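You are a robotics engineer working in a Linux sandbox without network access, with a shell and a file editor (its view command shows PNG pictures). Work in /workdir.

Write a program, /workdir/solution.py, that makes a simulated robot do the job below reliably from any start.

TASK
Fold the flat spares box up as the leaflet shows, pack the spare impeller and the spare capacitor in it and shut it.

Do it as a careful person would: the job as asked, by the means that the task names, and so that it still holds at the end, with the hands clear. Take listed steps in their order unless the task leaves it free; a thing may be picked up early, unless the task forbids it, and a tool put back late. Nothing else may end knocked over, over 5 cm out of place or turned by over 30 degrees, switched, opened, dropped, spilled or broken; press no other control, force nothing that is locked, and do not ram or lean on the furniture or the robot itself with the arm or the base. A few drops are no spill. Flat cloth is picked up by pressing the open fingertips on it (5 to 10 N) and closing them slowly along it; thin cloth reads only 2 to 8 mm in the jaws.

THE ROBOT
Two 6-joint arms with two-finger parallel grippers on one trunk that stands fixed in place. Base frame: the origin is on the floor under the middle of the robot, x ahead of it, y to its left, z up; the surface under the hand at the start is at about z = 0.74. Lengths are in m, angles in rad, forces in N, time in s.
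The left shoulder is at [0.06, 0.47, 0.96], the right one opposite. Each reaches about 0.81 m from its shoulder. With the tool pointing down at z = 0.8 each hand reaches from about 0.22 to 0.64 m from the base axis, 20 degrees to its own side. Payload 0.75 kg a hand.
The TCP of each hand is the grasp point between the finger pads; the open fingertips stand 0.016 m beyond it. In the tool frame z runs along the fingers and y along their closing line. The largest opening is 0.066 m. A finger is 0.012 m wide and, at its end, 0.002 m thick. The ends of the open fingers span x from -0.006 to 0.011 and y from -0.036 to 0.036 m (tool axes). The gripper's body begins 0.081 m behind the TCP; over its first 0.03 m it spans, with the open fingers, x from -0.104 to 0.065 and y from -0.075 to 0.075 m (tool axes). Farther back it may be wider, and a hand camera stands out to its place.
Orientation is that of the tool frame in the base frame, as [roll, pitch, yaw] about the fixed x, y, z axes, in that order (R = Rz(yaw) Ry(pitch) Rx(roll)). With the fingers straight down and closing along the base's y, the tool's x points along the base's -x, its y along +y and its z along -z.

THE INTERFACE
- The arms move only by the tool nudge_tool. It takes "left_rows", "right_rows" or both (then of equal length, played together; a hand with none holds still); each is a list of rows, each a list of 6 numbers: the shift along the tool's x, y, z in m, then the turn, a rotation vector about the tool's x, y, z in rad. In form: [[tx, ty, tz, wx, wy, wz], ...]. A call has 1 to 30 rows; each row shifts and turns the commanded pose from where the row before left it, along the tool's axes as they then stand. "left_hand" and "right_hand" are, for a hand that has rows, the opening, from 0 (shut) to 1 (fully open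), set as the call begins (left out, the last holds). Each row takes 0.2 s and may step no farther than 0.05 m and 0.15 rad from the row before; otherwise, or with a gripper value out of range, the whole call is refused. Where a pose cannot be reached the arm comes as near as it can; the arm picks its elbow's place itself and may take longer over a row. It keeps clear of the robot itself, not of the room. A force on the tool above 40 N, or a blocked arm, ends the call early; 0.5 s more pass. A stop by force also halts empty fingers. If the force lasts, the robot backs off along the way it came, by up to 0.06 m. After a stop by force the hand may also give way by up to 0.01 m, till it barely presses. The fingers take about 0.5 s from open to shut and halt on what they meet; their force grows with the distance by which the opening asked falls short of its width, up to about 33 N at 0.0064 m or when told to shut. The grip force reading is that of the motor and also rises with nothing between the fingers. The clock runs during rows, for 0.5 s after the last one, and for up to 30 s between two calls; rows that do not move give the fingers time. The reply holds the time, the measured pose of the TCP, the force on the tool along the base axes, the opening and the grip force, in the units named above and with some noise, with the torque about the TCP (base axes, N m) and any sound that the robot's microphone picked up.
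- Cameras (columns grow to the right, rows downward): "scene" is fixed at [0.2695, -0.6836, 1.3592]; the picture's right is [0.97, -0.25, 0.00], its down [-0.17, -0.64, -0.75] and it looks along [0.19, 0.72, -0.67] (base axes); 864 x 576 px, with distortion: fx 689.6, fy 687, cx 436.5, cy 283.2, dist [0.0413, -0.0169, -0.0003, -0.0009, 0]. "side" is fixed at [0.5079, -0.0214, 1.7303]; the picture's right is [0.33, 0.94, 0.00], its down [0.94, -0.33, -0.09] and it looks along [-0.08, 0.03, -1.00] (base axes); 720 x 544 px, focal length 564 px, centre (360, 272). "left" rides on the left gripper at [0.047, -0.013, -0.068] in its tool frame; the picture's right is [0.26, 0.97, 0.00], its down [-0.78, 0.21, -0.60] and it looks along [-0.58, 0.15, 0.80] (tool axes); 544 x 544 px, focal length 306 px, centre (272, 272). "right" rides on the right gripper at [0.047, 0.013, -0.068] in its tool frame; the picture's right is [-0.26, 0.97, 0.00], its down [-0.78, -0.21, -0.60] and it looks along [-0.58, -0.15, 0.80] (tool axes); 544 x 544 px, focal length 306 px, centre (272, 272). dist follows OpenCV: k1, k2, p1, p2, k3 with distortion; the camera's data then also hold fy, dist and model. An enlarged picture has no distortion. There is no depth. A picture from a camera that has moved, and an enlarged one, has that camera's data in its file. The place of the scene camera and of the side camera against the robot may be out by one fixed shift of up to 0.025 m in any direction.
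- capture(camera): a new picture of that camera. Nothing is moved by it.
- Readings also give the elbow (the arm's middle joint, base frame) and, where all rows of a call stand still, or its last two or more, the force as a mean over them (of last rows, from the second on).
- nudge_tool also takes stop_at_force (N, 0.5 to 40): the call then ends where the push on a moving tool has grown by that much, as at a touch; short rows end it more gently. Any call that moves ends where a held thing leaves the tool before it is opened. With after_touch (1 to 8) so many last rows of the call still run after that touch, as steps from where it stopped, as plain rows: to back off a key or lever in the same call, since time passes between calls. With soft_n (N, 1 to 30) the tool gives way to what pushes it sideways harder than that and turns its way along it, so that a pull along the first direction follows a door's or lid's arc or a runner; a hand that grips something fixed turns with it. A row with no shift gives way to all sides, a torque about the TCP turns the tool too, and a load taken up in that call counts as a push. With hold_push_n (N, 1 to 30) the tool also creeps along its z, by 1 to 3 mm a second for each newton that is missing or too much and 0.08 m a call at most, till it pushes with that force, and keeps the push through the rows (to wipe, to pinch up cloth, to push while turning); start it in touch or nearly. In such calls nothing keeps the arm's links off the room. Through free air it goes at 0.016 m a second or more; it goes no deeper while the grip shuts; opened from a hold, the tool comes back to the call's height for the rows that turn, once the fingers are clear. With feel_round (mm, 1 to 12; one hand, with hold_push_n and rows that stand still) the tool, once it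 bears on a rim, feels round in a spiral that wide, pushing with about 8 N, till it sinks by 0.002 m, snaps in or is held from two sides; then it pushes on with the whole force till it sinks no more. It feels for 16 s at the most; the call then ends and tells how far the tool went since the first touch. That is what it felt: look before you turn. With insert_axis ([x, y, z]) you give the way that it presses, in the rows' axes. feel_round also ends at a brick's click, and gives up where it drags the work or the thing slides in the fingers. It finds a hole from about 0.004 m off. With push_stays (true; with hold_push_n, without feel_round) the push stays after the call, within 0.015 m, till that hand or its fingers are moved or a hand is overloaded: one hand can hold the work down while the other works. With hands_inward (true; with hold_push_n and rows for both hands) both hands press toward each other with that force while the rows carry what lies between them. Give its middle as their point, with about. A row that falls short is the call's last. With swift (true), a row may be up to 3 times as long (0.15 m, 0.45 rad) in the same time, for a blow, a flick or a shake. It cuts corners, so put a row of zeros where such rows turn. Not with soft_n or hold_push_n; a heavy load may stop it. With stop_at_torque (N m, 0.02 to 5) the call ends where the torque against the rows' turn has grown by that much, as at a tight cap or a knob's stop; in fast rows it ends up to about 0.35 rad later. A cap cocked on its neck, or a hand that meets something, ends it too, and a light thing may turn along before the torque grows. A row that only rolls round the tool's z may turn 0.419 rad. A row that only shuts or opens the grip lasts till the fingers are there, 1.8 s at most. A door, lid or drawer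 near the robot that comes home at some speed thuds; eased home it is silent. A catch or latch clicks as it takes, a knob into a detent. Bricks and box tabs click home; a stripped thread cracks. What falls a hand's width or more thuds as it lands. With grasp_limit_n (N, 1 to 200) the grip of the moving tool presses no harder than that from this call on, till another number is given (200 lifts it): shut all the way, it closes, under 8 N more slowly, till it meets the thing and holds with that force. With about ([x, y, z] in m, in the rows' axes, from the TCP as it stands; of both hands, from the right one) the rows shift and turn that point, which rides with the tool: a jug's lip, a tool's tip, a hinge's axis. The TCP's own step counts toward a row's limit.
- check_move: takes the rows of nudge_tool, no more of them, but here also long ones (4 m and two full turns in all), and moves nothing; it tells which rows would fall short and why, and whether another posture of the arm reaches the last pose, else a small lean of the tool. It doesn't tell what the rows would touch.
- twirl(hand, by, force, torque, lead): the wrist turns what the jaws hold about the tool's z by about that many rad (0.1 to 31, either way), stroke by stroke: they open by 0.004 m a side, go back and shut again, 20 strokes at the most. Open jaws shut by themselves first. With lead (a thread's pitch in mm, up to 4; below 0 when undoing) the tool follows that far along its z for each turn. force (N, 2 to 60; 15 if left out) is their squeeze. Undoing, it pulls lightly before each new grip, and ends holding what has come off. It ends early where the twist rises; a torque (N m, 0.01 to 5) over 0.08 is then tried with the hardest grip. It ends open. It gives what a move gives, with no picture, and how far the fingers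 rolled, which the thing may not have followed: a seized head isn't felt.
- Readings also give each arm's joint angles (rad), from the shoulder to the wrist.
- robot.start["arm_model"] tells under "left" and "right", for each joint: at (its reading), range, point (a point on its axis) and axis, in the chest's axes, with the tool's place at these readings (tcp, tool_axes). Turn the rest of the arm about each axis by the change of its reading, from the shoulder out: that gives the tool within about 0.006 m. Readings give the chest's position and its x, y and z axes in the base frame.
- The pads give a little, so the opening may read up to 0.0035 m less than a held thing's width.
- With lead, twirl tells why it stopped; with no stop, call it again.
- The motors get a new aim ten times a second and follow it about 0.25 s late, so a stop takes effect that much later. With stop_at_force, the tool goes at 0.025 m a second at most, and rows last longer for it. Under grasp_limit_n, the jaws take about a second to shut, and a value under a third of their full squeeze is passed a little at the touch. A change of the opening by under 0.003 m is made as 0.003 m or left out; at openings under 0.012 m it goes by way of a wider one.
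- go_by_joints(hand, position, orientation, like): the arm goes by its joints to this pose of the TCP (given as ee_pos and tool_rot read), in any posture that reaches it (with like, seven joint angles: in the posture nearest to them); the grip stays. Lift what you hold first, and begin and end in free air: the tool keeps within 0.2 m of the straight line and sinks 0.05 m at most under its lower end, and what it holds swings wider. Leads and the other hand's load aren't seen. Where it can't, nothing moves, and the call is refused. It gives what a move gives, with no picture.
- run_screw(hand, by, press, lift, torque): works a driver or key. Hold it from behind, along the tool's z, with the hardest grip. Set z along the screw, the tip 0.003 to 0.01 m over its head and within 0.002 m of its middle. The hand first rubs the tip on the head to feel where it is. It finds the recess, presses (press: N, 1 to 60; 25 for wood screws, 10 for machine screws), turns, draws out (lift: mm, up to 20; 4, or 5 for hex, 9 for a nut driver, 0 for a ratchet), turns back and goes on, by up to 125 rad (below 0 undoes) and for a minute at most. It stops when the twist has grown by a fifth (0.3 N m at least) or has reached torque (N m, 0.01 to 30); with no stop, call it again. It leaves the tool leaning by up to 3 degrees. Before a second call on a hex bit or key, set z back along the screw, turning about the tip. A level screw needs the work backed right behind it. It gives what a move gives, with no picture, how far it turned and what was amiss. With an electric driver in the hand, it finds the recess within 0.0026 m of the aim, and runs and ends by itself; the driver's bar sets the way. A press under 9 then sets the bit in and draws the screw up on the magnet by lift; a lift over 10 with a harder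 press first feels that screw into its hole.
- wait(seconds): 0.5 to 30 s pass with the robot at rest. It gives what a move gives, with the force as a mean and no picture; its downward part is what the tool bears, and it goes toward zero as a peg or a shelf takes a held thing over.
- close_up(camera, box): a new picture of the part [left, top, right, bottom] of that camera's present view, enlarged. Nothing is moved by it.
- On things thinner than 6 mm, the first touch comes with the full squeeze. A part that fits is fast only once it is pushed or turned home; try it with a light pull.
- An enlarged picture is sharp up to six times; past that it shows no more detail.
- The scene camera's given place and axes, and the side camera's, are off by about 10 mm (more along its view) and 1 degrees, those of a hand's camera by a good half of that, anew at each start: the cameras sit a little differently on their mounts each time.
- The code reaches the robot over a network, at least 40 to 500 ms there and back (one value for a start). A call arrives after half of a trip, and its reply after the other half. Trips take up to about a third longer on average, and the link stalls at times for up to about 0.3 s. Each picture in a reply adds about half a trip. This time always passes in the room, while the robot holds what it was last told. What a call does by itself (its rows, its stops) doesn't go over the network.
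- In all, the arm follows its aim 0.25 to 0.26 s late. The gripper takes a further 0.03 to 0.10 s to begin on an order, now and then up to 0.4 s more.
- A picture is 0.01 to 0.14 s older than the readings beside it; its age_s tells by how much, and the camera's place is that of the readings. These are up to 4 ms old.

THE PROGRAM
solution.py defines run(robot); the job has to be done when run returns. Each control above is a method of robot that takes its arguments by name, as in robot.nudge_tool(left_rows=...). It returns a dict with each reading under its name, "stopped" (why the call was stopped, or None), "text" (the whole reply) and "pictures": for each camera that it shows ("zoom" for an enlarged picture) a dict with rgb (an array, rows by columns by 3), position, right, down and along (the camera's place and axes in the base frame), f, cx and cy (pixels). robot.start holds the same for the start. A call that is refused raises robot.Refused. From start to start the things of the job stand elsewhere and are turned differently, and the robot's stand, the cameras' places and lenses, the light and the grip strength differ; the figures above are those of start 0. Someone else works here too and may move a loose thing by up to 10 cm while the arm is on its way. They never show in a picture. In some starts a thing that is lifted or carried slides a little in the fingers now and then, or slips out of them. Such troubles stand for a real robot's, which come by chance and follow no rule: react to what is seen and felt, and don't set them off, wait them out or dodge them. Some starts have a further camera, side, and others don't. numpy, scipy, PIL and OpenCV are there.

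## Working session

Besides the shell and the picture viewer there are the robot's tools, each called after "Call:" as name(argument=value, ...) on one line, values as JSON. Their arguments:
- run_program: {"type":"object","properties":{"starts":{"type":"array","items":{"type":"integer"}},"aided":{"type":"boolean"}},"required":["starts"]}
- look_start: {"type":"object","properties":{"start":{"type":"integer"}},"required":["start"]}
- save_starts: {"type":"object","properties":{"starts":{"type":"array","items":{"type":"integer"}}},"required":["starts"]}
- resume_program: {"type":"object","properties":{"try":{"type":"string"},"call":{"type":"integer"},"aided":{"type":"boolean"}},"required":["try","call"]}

Start 0 reads:
clock: 0.0
left_ee_pos: [0.3397, 0.0996, 1.0111]
left_tool_rot: [3.133, -0.009, 3.141]
left_force: [-1.0, -0.5, -0.5]
left_torque: [0.0, -0.01, 0.01]
left_finger_gap: 0.0661
left_finger_force: 0.1
left_joint angles: [0.923, 0.38, 0.0, 1.208, 0.002, 1.566, 0.922]
left_elbow: [0.1611, 0.337, 1.216]
right_ee_pos: [0.3205, -0.1499, 1.0369]
right_tool_rot: [-3.133, -0.005, -3.14]
right_force: [0.5, -0.4, 0.0]
right_torque: [-0.01, -0.05, 0.0]
right_finger_gap: 0.0661
right_finger_force: 0.0
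right_joint angles: [0.888, 0.188, 0.0, 1.403, -0.002, 1.559, 0.887]
right_elbow: [0.1328, -0.381, 1.243]
chest position: [-0.0, 0.0001, 0.96]
chest axes: [[1.0, 0.0, 0.0], [0.0, 1.0, 0.0], [0.0, 0.0, 1.0]]
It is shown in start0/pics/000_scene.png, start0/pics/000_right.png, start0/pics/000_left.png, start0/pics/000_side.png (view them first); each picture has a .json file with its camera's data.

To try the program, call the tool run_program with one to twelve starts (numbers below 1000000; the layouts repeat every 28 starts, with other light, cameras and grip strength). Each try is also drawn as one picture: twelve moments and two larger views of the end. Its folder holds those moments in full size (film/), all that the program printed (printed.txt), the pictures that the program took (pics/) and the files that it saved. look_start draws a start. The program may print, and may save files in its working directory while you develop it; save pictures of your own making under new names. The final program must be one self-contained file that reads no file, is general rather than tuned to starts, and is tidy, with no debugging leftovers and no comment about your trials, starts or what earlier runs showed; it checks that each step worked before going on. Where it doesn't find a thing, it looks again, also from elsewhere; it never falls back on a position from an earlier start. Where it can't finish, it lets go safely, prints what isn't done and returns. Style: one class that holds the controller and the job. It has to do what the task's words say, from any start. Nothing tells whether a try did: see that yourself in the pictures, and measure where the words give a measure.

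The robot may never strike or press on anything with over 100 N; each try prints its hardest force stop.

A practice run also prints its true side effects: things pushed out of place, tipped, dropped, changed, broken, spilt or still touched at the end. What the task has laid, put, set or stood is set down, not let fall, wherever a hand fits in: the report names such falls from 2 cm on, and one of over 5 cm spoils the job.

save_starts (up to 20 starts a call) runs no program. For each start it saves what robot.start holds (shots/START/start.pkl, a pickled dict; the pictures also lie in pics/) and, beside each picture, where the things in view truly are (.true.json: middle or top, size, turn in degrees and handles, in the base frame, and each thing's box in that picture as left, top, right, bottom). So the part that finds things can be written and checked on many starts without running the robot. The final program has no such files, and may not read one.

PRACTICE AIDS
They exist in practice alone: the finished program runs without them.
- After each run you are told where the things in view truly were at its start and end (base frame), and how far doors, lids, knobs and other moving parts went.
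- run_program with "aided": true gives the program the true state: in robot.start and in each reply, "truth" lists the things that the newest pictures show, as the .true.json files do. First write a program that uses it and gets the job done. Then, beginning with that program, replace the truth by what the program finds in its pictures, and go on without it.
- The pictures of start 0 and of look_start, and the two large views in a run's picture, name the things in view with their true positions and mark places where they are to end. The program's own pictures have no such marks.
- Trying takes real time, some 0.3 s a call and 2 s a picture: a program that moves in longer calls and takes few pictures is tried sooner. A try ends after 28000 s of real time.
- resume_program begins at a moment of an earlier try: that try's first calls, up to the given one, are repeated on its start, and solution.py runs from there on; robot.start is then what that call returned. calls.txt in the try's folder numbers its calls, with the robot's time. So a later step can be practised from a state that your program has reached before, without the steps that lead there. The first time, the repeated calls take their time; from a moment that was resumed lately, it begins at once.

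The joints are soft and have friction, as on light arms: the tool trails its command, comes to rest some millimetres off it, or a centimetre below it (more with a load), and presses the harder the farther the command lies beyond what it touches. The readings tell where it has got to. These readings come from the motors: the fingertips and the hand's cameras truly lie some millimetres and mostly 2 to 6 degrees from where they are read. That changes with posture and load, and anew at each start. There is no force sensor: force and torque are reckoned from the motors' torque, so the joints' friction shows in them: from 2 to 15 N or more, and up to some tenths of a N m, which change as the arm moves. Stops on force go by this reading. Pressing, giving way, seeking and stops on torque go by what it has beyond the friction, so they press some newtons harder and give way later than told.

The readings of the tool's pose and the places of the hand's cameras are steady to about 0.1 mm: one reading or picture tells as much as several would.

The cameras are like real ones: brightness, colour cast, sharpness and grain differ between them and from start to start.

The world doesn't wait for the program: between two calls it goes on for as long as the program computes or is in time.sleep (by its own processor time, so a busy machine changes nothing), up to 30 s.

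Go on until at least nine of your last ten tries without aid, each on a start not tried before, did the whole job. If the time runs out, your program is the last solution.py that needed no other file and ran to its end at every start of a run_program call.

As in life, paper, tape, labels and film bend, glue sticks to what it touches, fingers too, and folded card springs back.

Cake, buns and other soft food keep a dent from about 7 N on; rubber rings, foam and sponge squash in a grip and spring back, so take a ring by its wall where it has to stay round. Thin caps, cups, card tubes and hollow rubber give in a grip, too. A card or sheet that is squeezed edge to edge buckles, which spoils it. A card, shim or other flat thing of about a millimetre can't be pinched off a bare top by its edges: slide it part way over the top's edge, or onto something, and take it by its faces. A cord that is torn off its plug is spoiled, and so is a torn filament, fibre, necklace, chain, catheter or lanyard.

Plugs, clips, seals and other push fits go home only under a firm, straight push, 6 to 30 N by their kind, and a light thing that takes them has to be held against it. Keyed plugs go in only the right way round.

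```bash
cd /workdir; ls -laR . | head -50; cat start0/pics/*.json | head -150; nproc; free -g; python3 -V; pip list 2>/dev/null | head -50
```

```text
.:
total 16
drwxr-xr-x  4 agent agent 4096 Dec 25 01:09 .
drwxr-xr-x 22 root  root  4096 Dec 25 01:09 ..
drwxr-xr-x  2 agent agent 4096 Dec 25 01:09 pics
drwxr-xr-x  3 agent agent 4096 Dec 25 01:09 start0

./pics:
total 8
drwxr-xr-x 2 agent agent 4096 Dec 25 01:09 .
drwxr-xr-x 4 agent agent 4096 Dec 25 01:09 ..

./start0:
total 12
drwxr-xr-x 3 agent agent 4096 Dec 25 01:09 .
drwxr-xr-x 4 agent agent 4096 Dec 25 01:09 ..
drwxr-xr-x 2 agent agent 4096 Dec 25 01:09 pics

./start0/pics:
total 2024
drwxr-xr-x 2 agent agent   4096 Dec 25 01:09 .
drwxr-xr-x 3 agent agent   4096 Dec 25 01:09 ..
-rw-r--r-- 1 agent agent    197 Jan  1  1970 000_left.json
-rw-r--r-- 1 agent agent 432943 Jan  1  1970 000_left.png
-rw-r--r-- 1 agent agent    199 Jan  1  1970 000_right.json
-rw-r--r-- 1 agent agent 379268 Jan  1  1970 000_right.png
-rw-r--r-- 1 agent agent    277 Jan  1  1970 000_scene.json
-rw-r--r-- 1 agent agent 679650 Jan  1  1970 000_scene.png
-rw-r--r-- 1 agent agent    196 Jan  1  1970 000_side.json
-rw-r--r-- 1 agent agent 549655 Jan  1  1970 000_side.png
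{"position": [0.2927, 0.0867, 1.0789], "right": [-0.2541, 0.9671, 0.0104], "down": [0.7804, 0.1987, 0.593], "along": [0.5714, 0.1588, -0.8052], "f": 306.3, "cx": 272.0, "cy": 272.0, "age_s": 0.043}{"position": [0.2731, -0.1368, 1.1052], "right": [0.256, 0.9666, -0.0103], "down": [0.778, -0.1998, 0.5957], "along": [0.5738, -0.1605, -0.8032], "f": 306.3, "cx": 272.0, "cy": 272.0, "age_s": 0.052}{"position": [0.2695, -0.6836, 1.3592], "right": [0.9672, -0.254, 0.0], "down": [-0.1693, -0.6447, -0.7455], "along": [0.1894, 0.721, -0.6665], "f": 689.6, "cx": 436.5, "cy": 283.2, "fy": 687.0, "dist": [0.0413, -0.0169, -0.0003, -0.0009, 0], "model": "radial", "age_s": 0.051}{"position": [0.5079, -0.0214, 1.7303], "right": [0.3283, 0.9446, 0.0], "down": [0.9409, -0.327, -0.088], "along": [-0.0831, 0.0289, -0.9961], "f": 563.6, "cx": 360.0, "cy": 272.0, "age_s": 0.053}2
               total        used        free      shared  buff/cache   available
Mem:               3           0           3           0           0           3
Swap:              0           0           0
Python 3.13.15
```

View /workdir/start0/pics/000_scene.png

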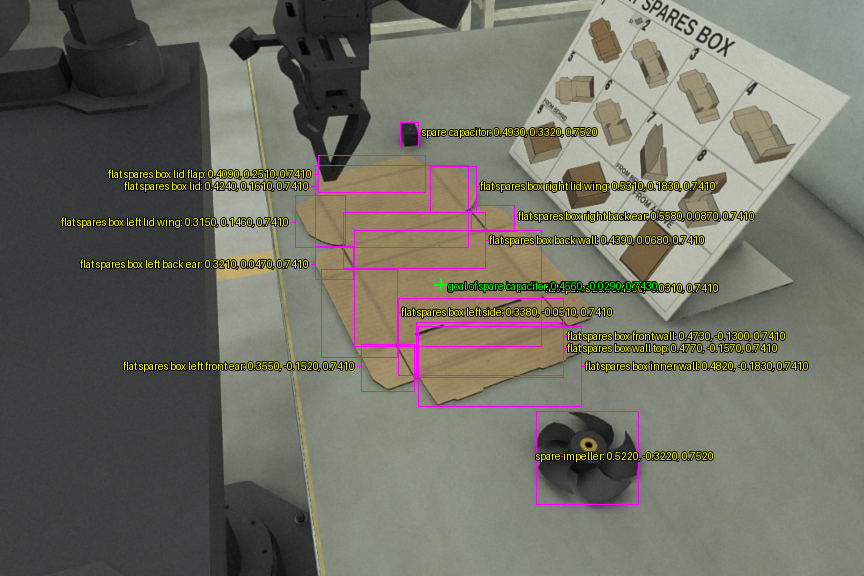

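View /workdir/start0/pics/000_side.png

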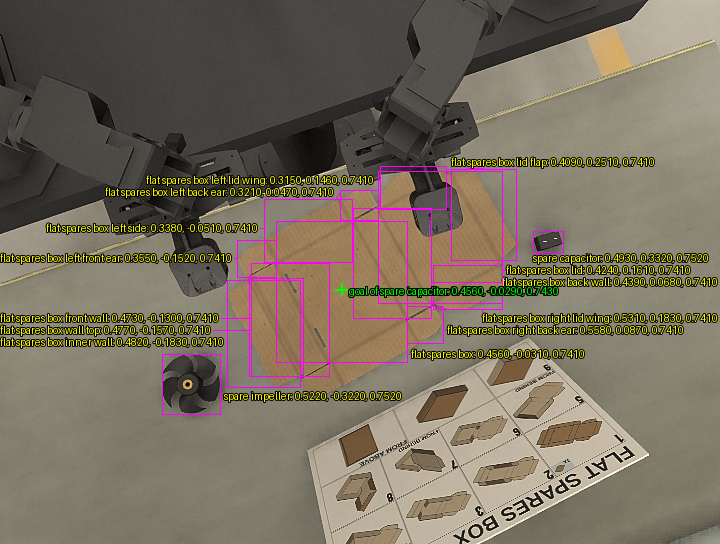

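View /workdir/start0/pics/000_left.png

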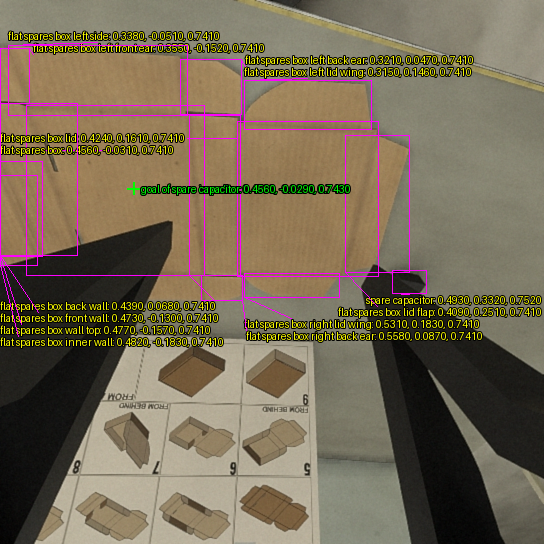

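View /workdir/start0/pics/000_right.png

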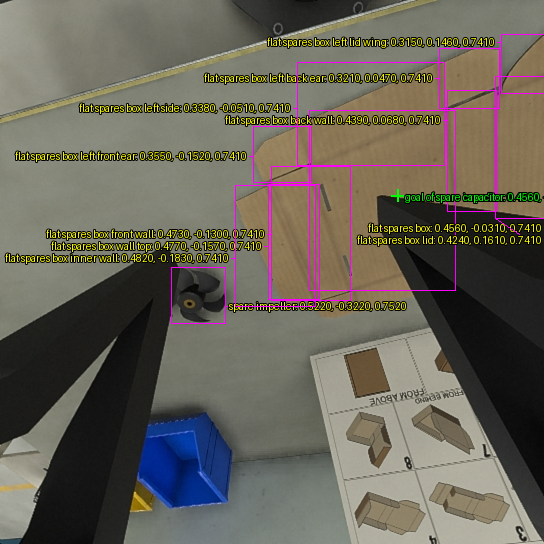

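Call:
save_starts(starts=[0,1,2,3,4,5,6,7,8,9,10,11,12,13,14,15,16,17,18,19])

```text
shots/0: start.pkl, pics/000_scene.true.json, pics/000_right.true.json, pics/000_left.true.json, pics/000_side.true.json
shots/1: start.pkl, pics/000_scene.true.json, pics/000_right.true.json, pics/000_left.true.json, pics/000_side.true.json
shots/2: start.pkl, pics/000_scene.true.json, pics/000_right.true.json, pics/000_left.true.json, pics/000_side.true.json
shots/3: start.pkl, pics/000_scene.true.json, pics/000_right.true.json, pics/000_left.true.json, pics/000_side.true.json
shots/4: start.pkl, pics/000_scene.true.json, pics/000_right.true.json, pics/000_left.true.json, pics/000_side.true.json
shots/5: start.pkl, pics/000_scene.true.json, pics/000_right.true.json, pics/000_left.true.json, pics/000_side.true.json
shots/6: start.pkl, pics/000_scene.true.json, pics/000_right.true.json, pics/000_left.true.json, pics/000_side.true.json
shots/7: start.pkl, pics/000_scene.true.json, pics/000_right.true.json, pics/000_left.true.json, pics/000_side.true.json
shots/8: start.pkl, pics/000_scene.true.json, pics/000_right.true.json, pics/000_left.true.json, pics/000_side.true.json
shots/9: start.pkl, pics/000_scene.true.json, pics/000_right.true.json, pics/000_left.true.json, pics/000_side.true.json
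shots/10: start.pkl, pics/000_scene.true.json, pics/000_right.true.json, pics/000_left.true.json, pics/000_side.true.json
shots/11: start.pkl, pics/000_scene.true.json, pics/000_right.true.json, pics/000_left.true.json, pics/000_side.true.json
shots/12: start.pkl, pics/000_scene.true.json, pics/000_right.true.json, pics/000_left.true.json, pics/000_side.true.json
shots/13: start.pkl, pics/000_scene.true.json, pics/000_right.true.json, pics/000_left.true.json, pics/000_side.true.json
shots/14: start.pkl, pics/000_scene.true.json, pics/000_right.true.json, pics/000_left.true.json, pics/000_side.true.json
shots/15: start.pkl, pics/000_scene.true.json, pics/000_right.true.json, pics/000_left.true.json, pics/000_side.true.json
shots/16: start.pkl, pics/000_scene.true.json, pics/000_right.true.json, pics/000_left.true.json, pics/000_side.true.json
shots/17: start.pkl, pics/000_scene.true.json, pics/000_right.true.json, pics/000_left.true.json, pics/000_side.true.json
shots/18: start.pkl, pics/000_scene.true.json, pics/000_right.true.json, pics/000_left.true.json, pics/000_side.true.json
shots/19: start.pkl, pics/000_scene.true.json, pics/000_right.true.json, pics/000_left.true.json, pics/000_side.true.json
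```

```bash
cd /workdir; ls; ls shots | head -30; ls -R shots/0; cat shots/0/pics/*scene*.true.json; python3 -c "import numpy,scipy,cv2,PIL;print(numpy.__version__,scipy.__version__,cv2.__version__,PIL.__version__)"; python3 -c "import mujoco" ; python3 -c "import matplotlib"; which gcc g++
```

```text
pics
shots
start0
0
1
10
11
12
13
14
15
16
17
18
19
2
3
4
5
6
7
8
9
shots/0:
pics
start.pkl

shots/0/pics:
000_left.json
000_left.png
000_left.true.json
000_right.json
000_right.png
000_right.true.json
000_scene.json
000_scene.png
000_scene.true.json
000_side.json
000_side.png
000_side.true.json
{"time_s": 0.0, "things": [{"name": "flat spares box", "centre": [0.456, -0.031, 0.741], "size": [0.193, 0.153, 0.003], "yaw": 10.0, "tilt": 0, "foot_top_z": [0.74, 0.743], "box": [354, 230, 541, 346]}, {"name": "spare impeller", "centre": [0.522, -0.322, 0.752], "size": [0.098, 0.1, 0.025], "yaw": 36.0, "tilt": 0, "foot_top_z": [0.74, 0.765], "box": [536, 411, 638, 504]}, {"name": "flat spares box inside", "top": [0.456, -0.029, 0.743], "size": [0.166, 0.116], "yaw": 10.0}, {"name": "spare capacitor", "centre": [0.493, 0.332, 0.752], "size": [0.038, 0.024, 0.024], "yaw": 87.0, "tilt": 0, "foot_top_z": [0.74, 0.764], "box": [400, 122, 418, 147]}, {"name": "flat spares box left lid wing", "centre": [0.315, 0.146, 0.741], "handles": [[0.3, 0.155, 0.741]], "moves": "turns", "axis": [-0.17, 0.99, 0.0], "pivot": [0.333, 0.146, 0.741], "now": 0.0, "shut_open": [90.0, 0.0], "box": [295, 195, 345, 247]}, {"name": "flat spares box left back ear", "centre": [0.321, 0.047, 0.741], "handles": [[0.327, 0.069, 0.741]], "moves": "turns", "axis": [0.99, 0.17, 0.0], "pivot": [0.325, 0.021, 0.741], "now": 0.0, "shut_open": [90.0, 0.0], "box": [315, 246, 353, 279]}, {"name": "flat spares box lid",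 "centre": [0.424, 0.161, 0.741], "moves": "turns", "axis": [0.99, 0.17, 0.0], "pivot": [0.436, 0.091, 0.741], "now": 0.0, "shut_open": [90.0, 0.0], "box": [315, 165, 468, 247]}, {"name": "flat spares box back wall", "centre": [0.439, 0.068, 0.741], "moves": "turns", "axis": [0.99, 0.17, 0.0], "pivot": [0.443, 0.044, 0.741], "now": -0.0, "shut_open": [90.0, 0.0], "box": [343, 212, 485, 268]}, {"name": "flat spares box left front ear", "centre": [0.355, -0.152, 0.741], "handles": [[0.368, -0.173, 0.741]], "moves": "turns", "axis": [-0.99, -0.17, 0.0], "pivot": [0.349, -0.123, 0.741], "now": -0.0, "shut_open": [90.0, 0.0], "box": [361, 344, 414, 391]}, {"name": "flat spares box left side", "centre": [0.338, -0.051, 0.741], "moves": "turns", "axis": [-0.17, 0.99, 0.0], "pivot": [0.361, -0.047, 0.741], "now": 0.0, "shut_open": [90.0, 0.0], "box": [321, 269, 397, 357]}, {"name": "flat spares box lid flap", "centre": [0.409, 0.251, 0.741], "handles": [[0.407, 0.262, 0.741]], "moves": "turns", "axis": [0.99, 0.17, 0.0], "pivot": [0.412, 0.232, 0.741], "now": 0.0, "shut_open": [90.0, 0.0], "box": [318, 155, 425, 192]}, {"name": "flat spares box front wall", "centre": [0.473, -0.13, 0.741], "moves": "turns", "axis": [-0.99, -0.17, 0.0], "pivot": [0.469, -0.107, 0.741], "now": -0.0, "shut_open": [90.0, 0.0], "box": [398, 298, 563, 375]}, {"name": "flat spares box wall top", "centre": [0.477, -0.157, 0.741], "moves": "turns", "axis": [-0.99, -0.17, 0.0], "pivot": [0.477, -0.153, 0.741], "now": -0.0, "shut_open": [90.0, 0.0], "box": [416, 322, 563, 377]}, {"name": "flat spares box inner wall", "centre": [0.482, -0.183, 0.741], "handles": [[0.484, -0.197, 0.741]], "moves": "turns", "axis": [-0.99, -0.17, 0.0], "pivot": [0.478, -0.16, 0.741], "now": 0.0, "shut_open": [90.0, 0.0], "box":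 [418, 326, 581, 406]}, {"name": "flat spares box right lid wing", "centre": [0.531, 0.183, 0.741], "handles": [[0.543, 0.195, 0.741]], "moves": "turns", "axis": [0.17, -0.99, 0.0], "pivot": [0.514, 0.177, 0.741], "now": 0.0, "shut_open": [90.0, 0.0], "box": [430, 166, 476, 212]}, {"name": "flat spares box right back ear", "centre": [0.558, 0.087, 0.741], "handles": [[0.55, 0.106, 0.741]], "moves": "turns", "axis": [0.99, 0.17, 0.0], "pivot": [0.563, 0.061, 0.741], "now": 0.0, "shut_open": [90.0, 0.0], "box": [471, 205, 514, 231]}]}2.3.5 1.16.1 4.12.0 12.3.0Traceback (most recent call last):
  File "<string>", line 1, in <module>
    import matplotlib
ModuleNotFoundError: No module named 'matplotlib'
which: no gcc in (/usr/local/sbin:/usr/local/bin:/usr/sbin:/usr/bin:/sbin:/bin)
which: no g++ in (/usr/local/sbin:/usr/local/bin:/usr/sbin:/usr/bin:/sbin:/bin)
```

```bash
cd /workdir; python3 -c "import mujoco; print(mujoco.__version__)"; python3 - <<'E'
import pickle,json,numpy as np
s=pickle.load(open('shots/0/start.pkl','rb'))
for k,v in s.items():
    if k=='pictures': print({c:{a:(b.shape if hasattr(b,'shape') and a=='rgb' else b) for a,b in p.items()} for c,p in v.items()})
    else: print(k,v)
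for i in range(20):
    th={}
    import glob
    for f in glob.glob(f'shots/{i}/pics/*.true.json'):
        for t in json.load(open(f))['things']: th[t['name']]=t
    b=th['flat spares box']
    print(i,b['centre'],b['size'],b['yaw'],'|',th['spare impeller']['centre'],th['spare impeller']['size'],'|',th['spare capacitor']['centre'],th['spare capacitor']['size'],th['spare capacitor']['yaw'],len(th),[n for n in th if not n.startswith(('flat spares box','spare '))])
E
```

```text
3.10.0
stopped None
text clock: 0.0
left_ee_pos: [0.3397, 0.0996, 1.0111]
left_tool_rot: [3.133, -0.009, 3.141]
left_force: [-1.0, -0.5, -0.5]
left_torque: [0.0, -0.01, 0.01]
left_finger_gap: 0.0661
left_finger_force: 0.1
left_joint angles: [0.923, 0.38, 0.0, 1.208, 0.002, 1.566, 0.922]
left_elbow: [0.1611, 0.337, 1.216]
right_ee_pos: [0.3205, -0.1499, 1.0369]
right_tool_rot: [-3.133, -0.005, -3.14]
right_force: [0.5, -0.4, 0.0]
right_torque: [-0.01, -0.05, 0.0]
right_finger_gap: 0.0661
right_finger_force: 0.0
right_joint angles: [0.888, 0.188, 0.0, 1.403, -0.002, 1.559, 0.887]
right_elbow: [0.1328, -0.381, 1.243]
chest position: [-0.0, 0.0001, 0.96]
chest axes: [[1.0, 0.0, 0.0], [0.0, 1.0, 0.0], [0.0, 0.0, 1.0]]
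clock 0.0
left_ee_pos [0.3397, 0.0996, 1.0111]
left_tool_rot [3.133, -0.009, 3.141]
left_force [-1.0, -0.5, -0.5]
left_torque [0.0, -0.01, 0.01]
left_finger_gap 0.0661
left_finger_force 0.1
left_joint angles [0.923, 0.38, 0.0, 1.208, 0.002, 1.566, 0.922]
left_elbow [0.1611, 0.337, 1.216]
right_ee_pos [0.3205, -0.1499, 1.0369]
right_tool_rot [-3.133, -0.005, -3.14]
right_force [0.5, -0.4, 0.0]
right_torque [-0.01, -0.05, 0.0]
right_finger_gap 0.0661
right_finger_force 0.0
right_joint angles [0.888, 0.188, 0.0, 1.403, -0.002, 1.559, 0.887]
right_elbow [0.1328, -0.381, 1.243]
chest position [-0.0, 0.0001, 0.96]
chest axes [[1.0, 0.0, 0.0], [0.0, 1.0, 0.0], [0.0, 0.0, 1.0]]
{'scene': {'position': array([ 0.2695, -0.6836,  1.3592]), 'right': array([ 0.9672, -0.254 ,  0.    ]), 'down': array([-0.1693, -0.6447, -0.7455]), 'along': array([ 0.1894,  0.721 , -0.6665]), 'f': 689.6, 'cx': 436.5, 'cy': 283.2, 'fy': 687.0, 'dist': array([ 0.0413, -0.0169, -0.0003, -0.0009,  0.    ]), 'model': 'radial', 'age_s': 0.051, 'rgb': (576, 864, 3)}, 'right': {'position': array([ 0.2731, -0.1368,  1.1052]), 'right': array([ 0.256 ,  0.9666, -0.0103]), 'down': array([ 0.778 , -0.1998,  0.5957]), 'along': array([ 0.5738, -0.1605, -0.8032]), 'f': 306.3, 'cx': 272.0, 'cy': 272.0, 'age_s': 0.052, 'rgb': (544, 544, 3)}, 'left': {'position': array([0.2927, 0.0867, 1.0789]), 'right': array([-0.2541,  0.9671,  0.0104]), 'down': array([0.7804, 0.1987, 0.593 ]), 'along': array([ 0.5714,  0.1588, -0.8052]), 'f': 306.3, 'cx': 272.0, 'cy': 272.0, 'age_s': 0.043, 'rgb': (544, 544, 3)}, 'side': {'position': array([ 0.5079, -0.0214,  1.7303]), 'right': array([0.3283, 0.9446, 0.    ]), 'down': array([ 0.9409, -0.327 , -0.088 ]), 'along': array([-0.0831,  0.0289, -0.9961]), 'f': 563.6, 'cx': 360.0, 'cy': 272.0, 'age_s':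 0.053, 'rgb': (544, 720, 3)}}
arm_model {'left': {'at': [0.92328, 0.38135, 0.0, 1.20759, 0.00192, 1.56539, 0.92223], 'range': [[-3.05433, 3.05433], [-1.81514, 1.22173], [0.0, 0.0], [0.03491, 3.10669], [-3.05433, 3.05433], [-1.8326, 2.19911], [-3.05433, 3.05433]], 'point': [[0.06, 0.47, -0.048], [0.06, 0.47, 0.0], [0.06, 0.47, 0.0], [0.1607, 0.3369, 0.2563], [0.2813, 0.1774, 0.2527], [0.3416, 0.0976, 0.2508], [0.3406, 0.0986, 0.1461]], 'axis': [[0.0, 0.0, -1.0], [0.7976, 0.6032, 0.0], [0.0, 0.0, 0.0], [0.7976, 0.6032, 0.0], [-0.6031, 0.7975, 0.0182], [0.7976, 0.6032, -0.0019], [0.0092, -0.009, 0.9999]], 'slides': [False, False, False, False, False, False, False], 'tcp': [0.3398, 0.0994, 0.0511], 'tool_axes': [[-1.0, 0.0002, 0.0084], [0.0002, 1.0, 0.009], [-0.0084, 0.009, -0.9999]]}, 'right': {'at': [0.88802, 0.18937, 0.0, 1.40412, -0.00105, 1.55945, 0.88593], 'range': [[-3.05433, 3.05433], [-1.81514, 1.22173], [0.0, 0.0], [0.03491, 3.10669], [-3.05433, 3.05433], [-1.8326, 2.19911], [-3.05433, 3.05433]], 'point': [[0.06, -0.47, -0.0481], [0.06, -0.47, 0.0], [0.06, -0.47, 0.0], [0.1325, -0.3808, 0.2834], [0.2587, -0.2257, 0.2789], [0.3218, -0.1482, 0.2767], [0.3211, -0.1491, 0.1719]], 'axis': [[0.0, 0.0, 1.0], [-0.7758, 0.631, 0.0], [0.0, 0.0, 0.0], [-0.7758, 0.631, 0.0], [0.6309, 0.7756, -0.0226], [-0.7758, 0.631, -0.0011], [-0.0062, -0.0094, -0.9999]], 'slides': [False, False, False, False, False, False, False], 'tcp': [0.3206, -0.15, 0.0769], 'tool_axes': [[-1.0, -0.0012, 0.0054], [-0.0013, 1.0, -0.0094], [-0.0054, -0.0094, -0.9999]]}}
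0 [0.456, -0.031, 0.741] [0.193, 0.153, 0.003] 10.0 | [0.522, -0.322, 0.752] [0.098, 0.1, 0.025] | [0.493, 0.332, 0.752] [0.038, 0.024, 0.024] 87.0 16 []
1 [0.464, -0.022, 0.741] [0.193, 0.153, 0.003] -12.0 | [0.411, -0.302, 0.752] [0.098, 0.1, 0.025] | [0.381, 0.312, 0.752] [0.038, 0.024, 0.024] 75.0 16 []
2 [0.444, -0.095, 0.741] [0.193, 0.153, 0.003] 13.0 | [0.573, -0.442, 0.752] [0.098, 0.1, 0.025] | [0.424, 0.295, 0.752] [0.038, 0.024, 0.024] 20.0 16 ['box leaflet']
3 [0.381, -0.003, 0.741] [0.193, 0.153, 0.003] 12.0 | [0.453, -0.299, 0.752] [0.098, 0.1, 0.025] | [0.546, 0.248, 0.752] [0.038, 0.024, 0.024] 125.0 16 []
4 [0.402, 0.002, 0.741] [0.193, 0.153, 0.003] 33.0 | [0.652, -0.211, 0.752] [0.098, 0.1, 0.025] | [0.52, 0.293, 0.752] [0.038, 0.024, 0.024] 132.0 16 []
5 [0.387, -0.017, 0.741] [0.193, 0.153, 0.003] -14.0 | [0.534, -0.287, 0.752] [0.098, 0.1, 0.025] | [0.41, 0.456, 0.752] [0.038, 0.024, 0.024] 113.0 16 []
6 [0.483, -0.005, 0.741] [0.193, 0.153, 0.003] -170.0 | [0.42, -0.425, 0.752] [0.098, 0.1, 0.025] | [0.519, 0.259, 0.752] [0.038, 0.024, 0.024] -82.0 15 []
7 [0.376, -0.051, 0.741] [0.193, 0.153, 0.003] 12.0 | [0.489, -0.36, 0.752] [0.098, 0.1, 0.025] | [0.451, 0.333, 0.752] [0.038, 0.024, 0.024] -134.0 16 []
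8 [0.382, -0.096, 0.741] [0.193, 0.153, 0.003] -17.0 | [0.52, -0.403, 0.752] [0.098, 0.1, 0.025] | [0.372, 0.267, 0.752] [0.038, 0.024, 0.024] -88.0 16 []
9 [0.43, 0.058, 0.741] [0.193, 0.153, 0.003] -11.0 | [0.461, -0.271, 0.752] [0.098, 0.1, 0.025] | [0.647, 0.339, 0.752] [0.038, 0.024, 0.024] 23.0 13 []
10 [0.435, -0.127, 0.741] [0.193, 0.153, 0.003] 16.0 | [0.487, -0.409, 0.752] [0.098, 0.1, 0.025] | [0.385, 0.246, 0.752] [0.038, 0.024, 0.024] 114.0 16 []
11 [0.429, 0.008, 0.741] [0.193, 0.153, 0.003] 33.0 | [0.508, -0.303, 0.752] [0.098, 0.1, 0.025] | [0.515, 0.335, 0.752] [0.038, 0.024, 0.024] 176.0 16 []
12 [0.423, 0.078, 0.741] [0.193, 0.153, 0.003] 3.0 | [0.4, -0.296, 0.752] [0.098, 0.1, 0.025] | [0.664, 0.337, 0.752] [0.038, 0.024, 0.024] 168.0 13 []
13 [0.474, -0.15, 0.741] [0.193, 0.153, 0.003] 3.0 | [0.522, -0.433, 0.752] [0.098, 0.1, 0.025] | [0.535, 0.262, 0.752] [0.038, 0.024, 0.024] 174.0 16 []
14 [0.406, -0.073, 0.741] [0.193, 0.153, 0.003] -20.0 | [0.558, -0.319, 0.752] [0.098, 0.1, 0.025] | [0.512, 0.358, 0.752] [0.038, 0.024, 0.024] 88.0 16 []
15 [0.385, -0.11, 0.741] [0.193, 0.153, 0.003] 168.0 | [0.486, -0.492, 0.752] [0.098, 0.1, 0.025] | [0.587, 0.236, 0.752] [0.038, 0.024, 0.024] 134.0 16 []
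16 [0.416, 0.01, 0.741] [0.193, 0.153, 0.003] 3.0 | [0.376, -0.29, 0.752] [0.098, 0.1, 0.025] | [0.625, 0.237, 0.752] [0.038, 0.024, 0.024] -154.0 15 []
17 [0.374, 0.154, 0.741] [0.193, 0.153, 0.003] 151.0 | [0.396, -0.276, 0.752] [0.098, 0.1, 0.025] | [0.564, 0.296, 0.752] [0.038, 0.024, 0.024] -162.0 16 []
18 [0.453, -0.005, 0.741] [0.193, 0.153, 0.003] 5.0 | [0.452, -0.366, 0.752] [0.098, 0.1, 0.025] | [0.416, 0.372, 0.752] [0.038, 0.024, 0.024] 90.0 16 []
19 [0.459, 0.047, 0.741] [0.193, 0.153, 0.003] 161.0 | [0.528, -0.331, 0.752] [0.098, 0.1, 0.025] | [0.326, 0.219, 0.752] [0.038, 0.024, 0.024] 106.0 16 []
```

```bash
cd /workdir; mkdir -p tmp; python3 - <<'E'
from PIL import Image
W,H=432,288
im=Image.new('RGB',(W*4,H*5))
for i in range(20):
    im.paste(Image.open(f'shots/{i}/pics/000_scene.png').resize((W,H),Image.LANCZOS),((i%4)*W,(i//4)*H))
im.save('tmp/m.png')
E
```

```text
(no output)
```

View /workdir/tmp/m.png

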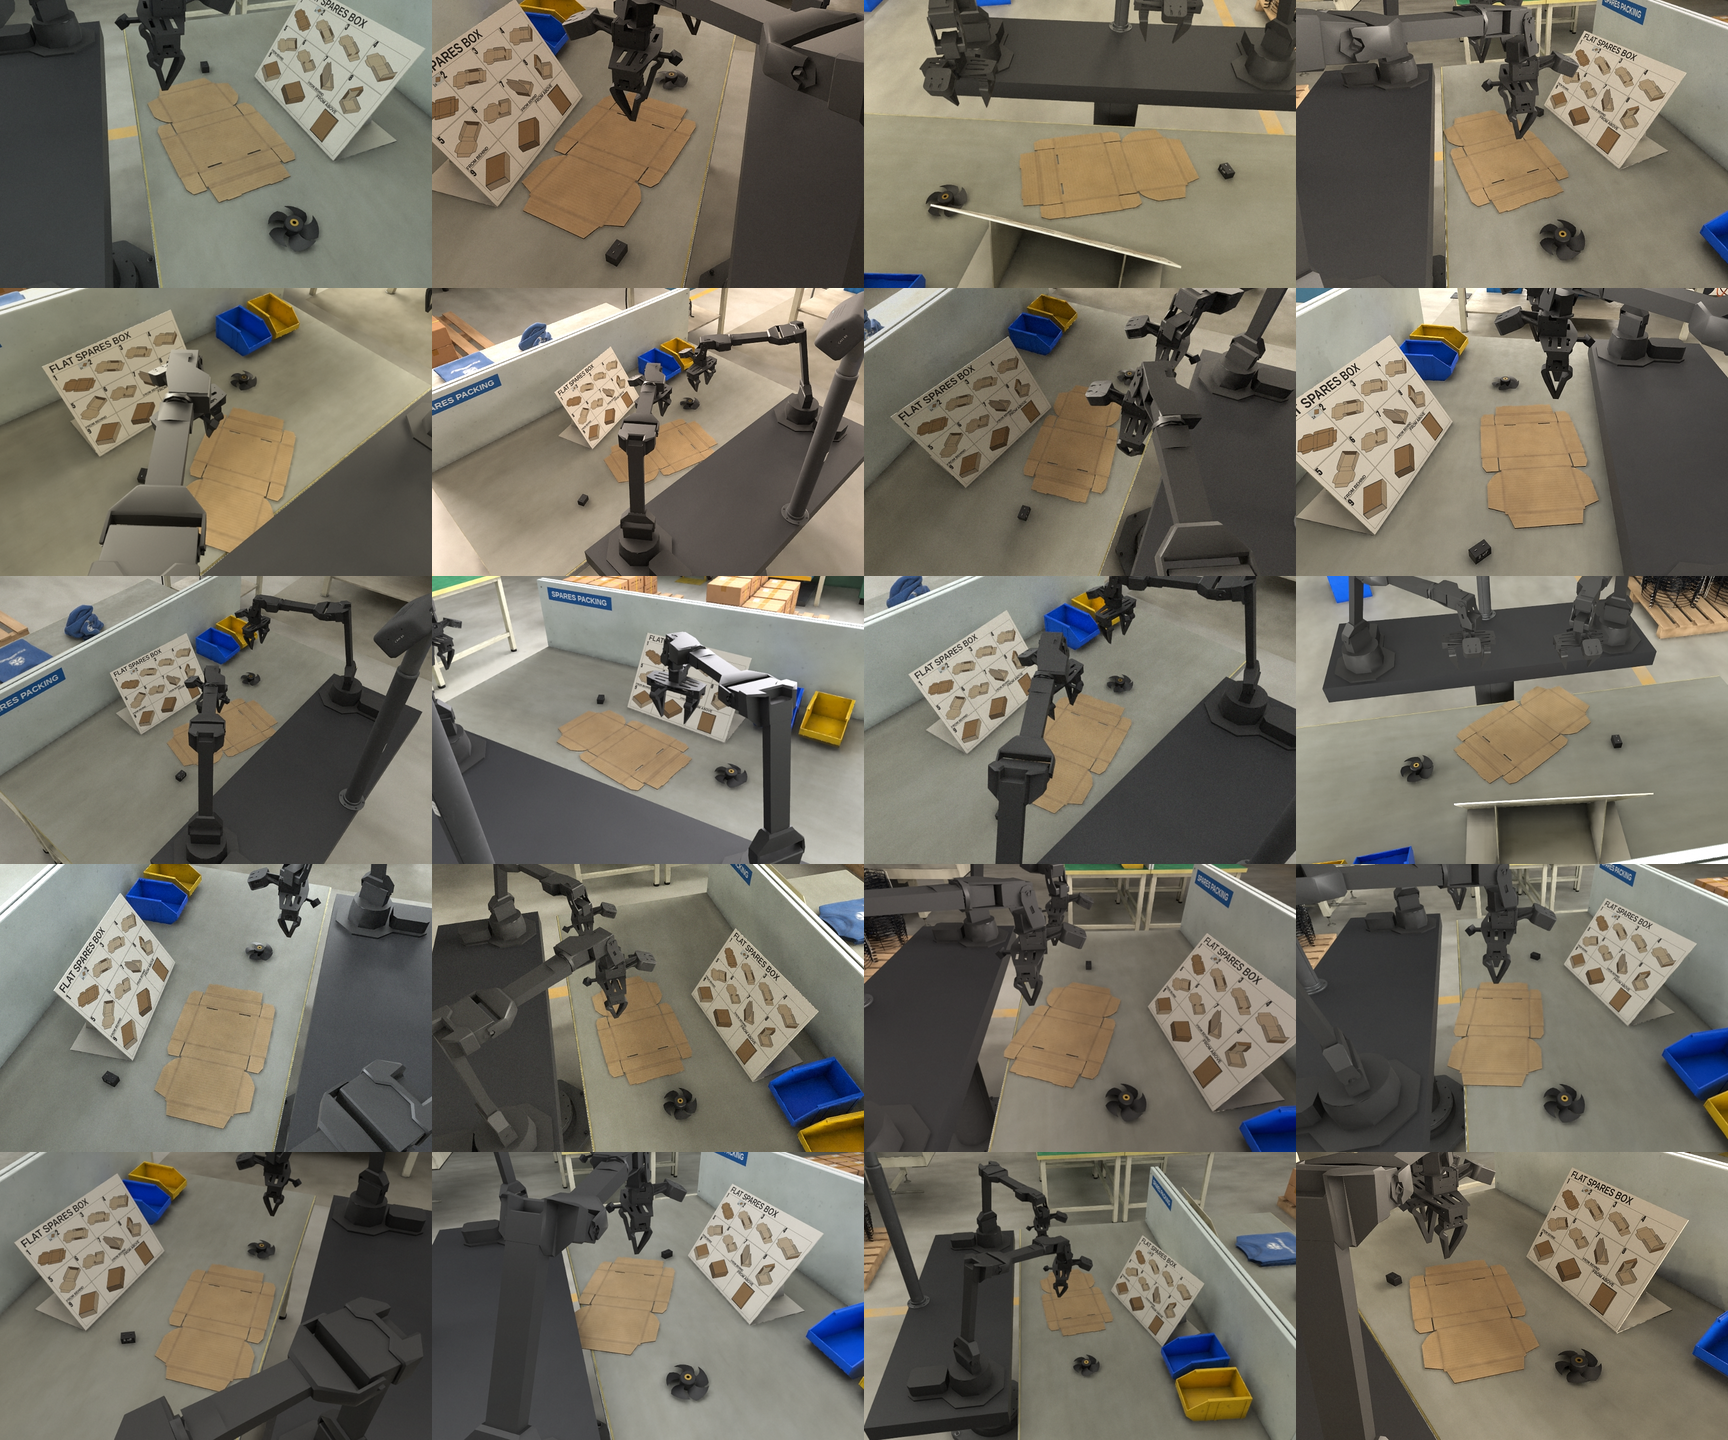

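```bash
cd /workdir; cat > solution.py <<'E'
import numpy as np
from PIL import Image
def run(robot):
    print([m for m in dir(robot) if not m.startswith('_')])
    for i,box in enumerate([[520,0,720,130],[640,60,860,200],[505,70,705,220],[600,140,800,330],[290,140,600,420],[520,400,660,510],[380,110,440,160]]):
        r=robot.close_up(camera='scene',box=box)
        p=r['pictures']['zoom']
        print({k:(v if k!='rgb' else v.shape) for k,v in p.items()})
        Image.fromarray(p['rgb']).save(f'z{i}.png')
    print(r['text'])
    r=robot.close_up(camera='side',box=[300,330,660,544])
    Image.fromarray(r['pictures']['zoom']['rgb']).save(f'z7.png')
    r=robot.nudge_tool(left_rows=[[0,0.03,0,0,0,0]]*8,right_rows=[[0,-0.03,0,0,0,0]]*8)
    print(r['text'], list(r['pictures']), list(r))
    r=robot.close_up(camera='side',box=[210,150,540,410])
    Image.fromarray(r['pictures']['zoom']['rgb']).save(f'z8.png')
    r=robot.check_move(left_rows=[[0,0,0.3,0,0,0],[0,0,0,0,1.0,0],[0,0,0,0,0,3.0]])
    print(r)
    r=robot.capture(camera='left')
    print(r['text'], list(r['pictures']), list(r))
E
```

```text
(no output)
```

Call:
run_program(starts=[0], aided=true)

```text
start 0: the program ran to its end; ended at 8 s after 12 calls; force stops 0; side effects: none; picture: runs/002_start0/film.png
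truly, at the start (base frame, m): flat spares box middle [0.456, -0.031, 0.741], turned 10.0 degrees; spare impeller middle [0.522, -0.322, 0.752], turned 36.0 degrees; flat spares box inside top [0.456, -0.029, 0.743], turned 10.0 degrees; spare capacitor middle [0.493, 0.332, 0.752], turned 87.0 degrees; flat spares box left lid wing middle [0.315, 0.146, 0.741], turned to 0.0 degrees (shut 90.0, open 0.0); flat spares box left back ear middle [0.321, 0.047, 0.741], turned to 0.0 degrees (shut 90.0, open 0.0); flat spares box lid middle [0.424, 0.161, 0.741], turned to 0.0 degrees (shut 90.0, open 0.0); flat spares box back wall middle [0.439, 0.068, 0.741], turned to -0.0 degrees (shut 90.0, open 0.0); flat spares box left front ear middle [0.355, -0.152, 0.741], turned to -0.0 degrees (shut 90.0, open 0.0); flat spares box left side middle [0.338, -0.051, 0.741], turned to 0.0 degrees (shut 90.0, open 0.0); flat spares box lid flap middle [0.409, 0.251, 0.741], turned to 0.0 degrees (shut 90.0, open 0.0); flat spares box front wall middle [0.473, -0.13, 0.741], turned to -0.0 degrees (shut 90.0, open 0.0); flat spares box wall top middle [0.477, -0.157, 0.741], turned to -0.0 degrees (shut 90.0, open 0.0); flat spares box inner wall middle [0.482, -0.183, 0.741], turned to 0.0 degrees (shut 90.0, open 0.0); flat spares box right lid wing middle [0.531, 0.183, 0.741], turned to 0.0 degrees (shut 90.0, open 0.0); flat spares box right back ear middle [0.558, 0.087, 0.741], turned to 0.0 degrees (shut 90.0, open 0.0)
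truly, at the end (base frame, m): flat spares box middle [0.456, -0.031, 0.741], turned 10.0 degrees; spare impeller middle [0.522, -0.322, 0.752], turned 36.0 degrees; flat spares box inside top [0.456, -0.029, 0.743], turned 10.0 degrees; spare capacitor middle [0.493, 0.332, 0.752], turned 87.0 degrees; flat spares box lid flap middle [0.409, 0.251, 0.741], turned to 0.0 degrees (shut 90.0, open 0.0); flat spares box left lid wing middle [0.315, 0.146, 0.741], turned to 0.0 degrees (shut 90.0, open 0.0); flat spares box lid middle [0.424, 0.161, 0.741], turned to 0.0 degrees (shut 90.0, open 0.0); flat spares box right lid wing middle [0.531, 0.183, 0.741], turned to 0.0 degrees (shut 90.0, open 0.0); flat spares box left front ear middle [0.355, -0.152, 0.741], turned to -0.0 degrees (shut 90.0, open 0.0); flat spares box inner wall middle [0.482, -0.183, 0.741], turned to 0.0 degrees (shut 90.0, open 0.0); flat spares box back wall middle [0.439, 0.068, 0.741], turned to -0.0 degrees (shut 90.0, open 0.0); flat spares box left back ear middle [0.321, 0.047, 0.741], turned to 0.0 degrees (shut 90.0, open 0.0); flat spares box wall top middle [0.477, -0.157, 0.741], turned to -0.0 degrees (shut 90.0, open 0.0); flat spares box front wall middle [0.473, -0.13, 0.741], turned to -0.0 degrees (shut 90.0, open 0.0); flat spares box right back ear middle [0.558, 0.087, 0.741], turned to 0.0 degrees (shut 90.0, open 0.0); flat spares box left side middle [0.338, -0.051, 0.741], turned to 0.0 degrees (shut 90.0, open 0.0)
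truly, parts that move: flat spares box left lid wing turns from 90 (shut) to 0 (open) degrees: 0 at the start, 0 to 0 on the way, 0 at the end; flat spares box left back ear turns from 90 (shut) to 0 (open) degrees: 0 at the start, 0 to 0 on the way, 0 at the end; flat spares box lid turns from 90 (shut) to 0 (open) degrees: 0 at the start, 0 to 0 on the way, 0 at the end; flat spares box back wall turns from 90 (shut) to 0 (open) degrees: -0 at the start, -0 to -0 on the way, -0 at the end; flat spares box left front ear turns from 90 (shut) to 0 (open) degrees: -0 at the start, -0 to -0 on the way, -0 at the end; flat spares box left side turns from 90 (shut) to 0 (open) degrees: 0 at the start, 0 to 0 on the way, 0 at the end; flat spares box lid flap turns from 90 (shut) to 0 (open) degrees: 0 at the start, 0 to 0 on the way, 0 at the end; flat spares box front wall turns from 90 (shut) to 0 (open) degrees: -0 at the start, -0 to -0 on the way, -0 at the end
urns', 'axis': [0.99, 0.17, 0.0], 'pivot': [0.412, 0.232, 0.741], 'now': 0.0, 'shut_open': [90.0, 0.0]}, {'name': 'flat spares box left lid wing', 'centre': [0.315, 0.146, 0.741], 'handles': [[0.3, 0.155, 0.741]], 'moves': 'turns', 'axis': [-0.17, 0.99, 0.0], 'pivot': [0.333, 0.146, 0.741], 'now': 0.0, 'shut_open': [90.0, 0.0]}, {'name': 'flat spares box lid', 'centre': [0.424, 0.161, 0.741], 'moves': 'turns', 'axis': [0.99, 0.17, 0.0], 'pivot': [0.436, 0.091, 0.741], 'now': 0.0, 'shut_open': [90.0, 0.0]}, {'name': 'flat spares box right lid wing', 'centre': [0.531, 0.183, 0.741], 'handles': [[0.543, 0.195, 0.741]], 'moves': 'turns', 'axis': [0.17, -0.99, 0.0], 'pivot': [0.514, 0.177, 0.741], 'now': 0.0, 'shut_open': [90.0, 0.0]}, {'name': 'flat spares box left front ear', 'centre': [0.355, -0.152, 0.741], 'handles':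 [[0.368, -0.173, 0.741]], 'moves': 'turns', 'axis': [-0.99, -0.17, 0.0], 'pivot': [0.349, -0.123, 0.741], 'now': -0.0, 'shut_open': [90.0, 0.0]}, {'name': 'flat spares box inner wall', 'centre': [0.482, -0.183, 0.741], 'handles': [[0.484, -0.197, 0.741]], 'moves': 'turns', 'axis': [-0.99, -0.17, 0.0], 'pivot': [0.478, -0.16, 0.741], 'now': 0.0, 'shut_open': [90.0, 0.0]}, {'name': 'flat spares box back wall', 'centre': [0.439, 0.068, 0.741], 'moves': 'turns', 'axis': [0.99, 0.17, 0.0], 'pivot': [0.443, 0.044, 0.741], 'now': -0.0, 'shut_open': [90.0, 0.0]}, {'name': 'flat spares box left back ear', 'centre': [0.321, 0.047, 0.741], 'handles': [[0.327, 0.069, 0.741]], 'moves': 'turns', 'axis': [0.99, 0.17, 0.0], 'pivot': [0.325, 0.021, 0.741], 'now': 0.0, 'shut_open': [90.0, 0.0]}, {'name': 'flat spares box wall top', 'centre': [0.477, -0.157, 0.741], 'moves': 'turns', 'axis': [-0.99, -0.17, 0.0], 'pivot': [0.477, -0.153, 0.741], 'now': -0.0, 'shut_open': [90.0, 0.0]}, {'name': 'flat spares box front wall', 'centre': [0.473, -0.13, 0.741], 'moves': 'turns', 'axis': [-0.99, -0.17, 0.0], 'pivot': [0.469, -0.107, 0.741], 'now': -0.0, 'shut_open': [90.0, 0.0]}, {'name': 'flat spares box right back ear', 'centre': [0.558, 0.087, 0.741], 'handles': [[0.55, 0.106, 0.741]], 'moves': 'turns', 'axis': [0.99, 0.17, 0.0], 'pivot': [0.563, 0.061, 0.741], 'now': 0.0, 'shut_open': [90.0, 0.0]}, {'name': 'flat spares box left side', 'centre': [0.338, -0.051, 0.741], 'moves': 'turns', 'axis': [-0.17, 0.99, 0.0], 'pivot': [0.361, -0.047, 0.741], 'now': 0.0, 'shut_open': [90.0, 0.0]}], 'pictures': {}}
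taken ['left'] ['stopped', 'text', 'taken', 'truth', 'pictures']
```

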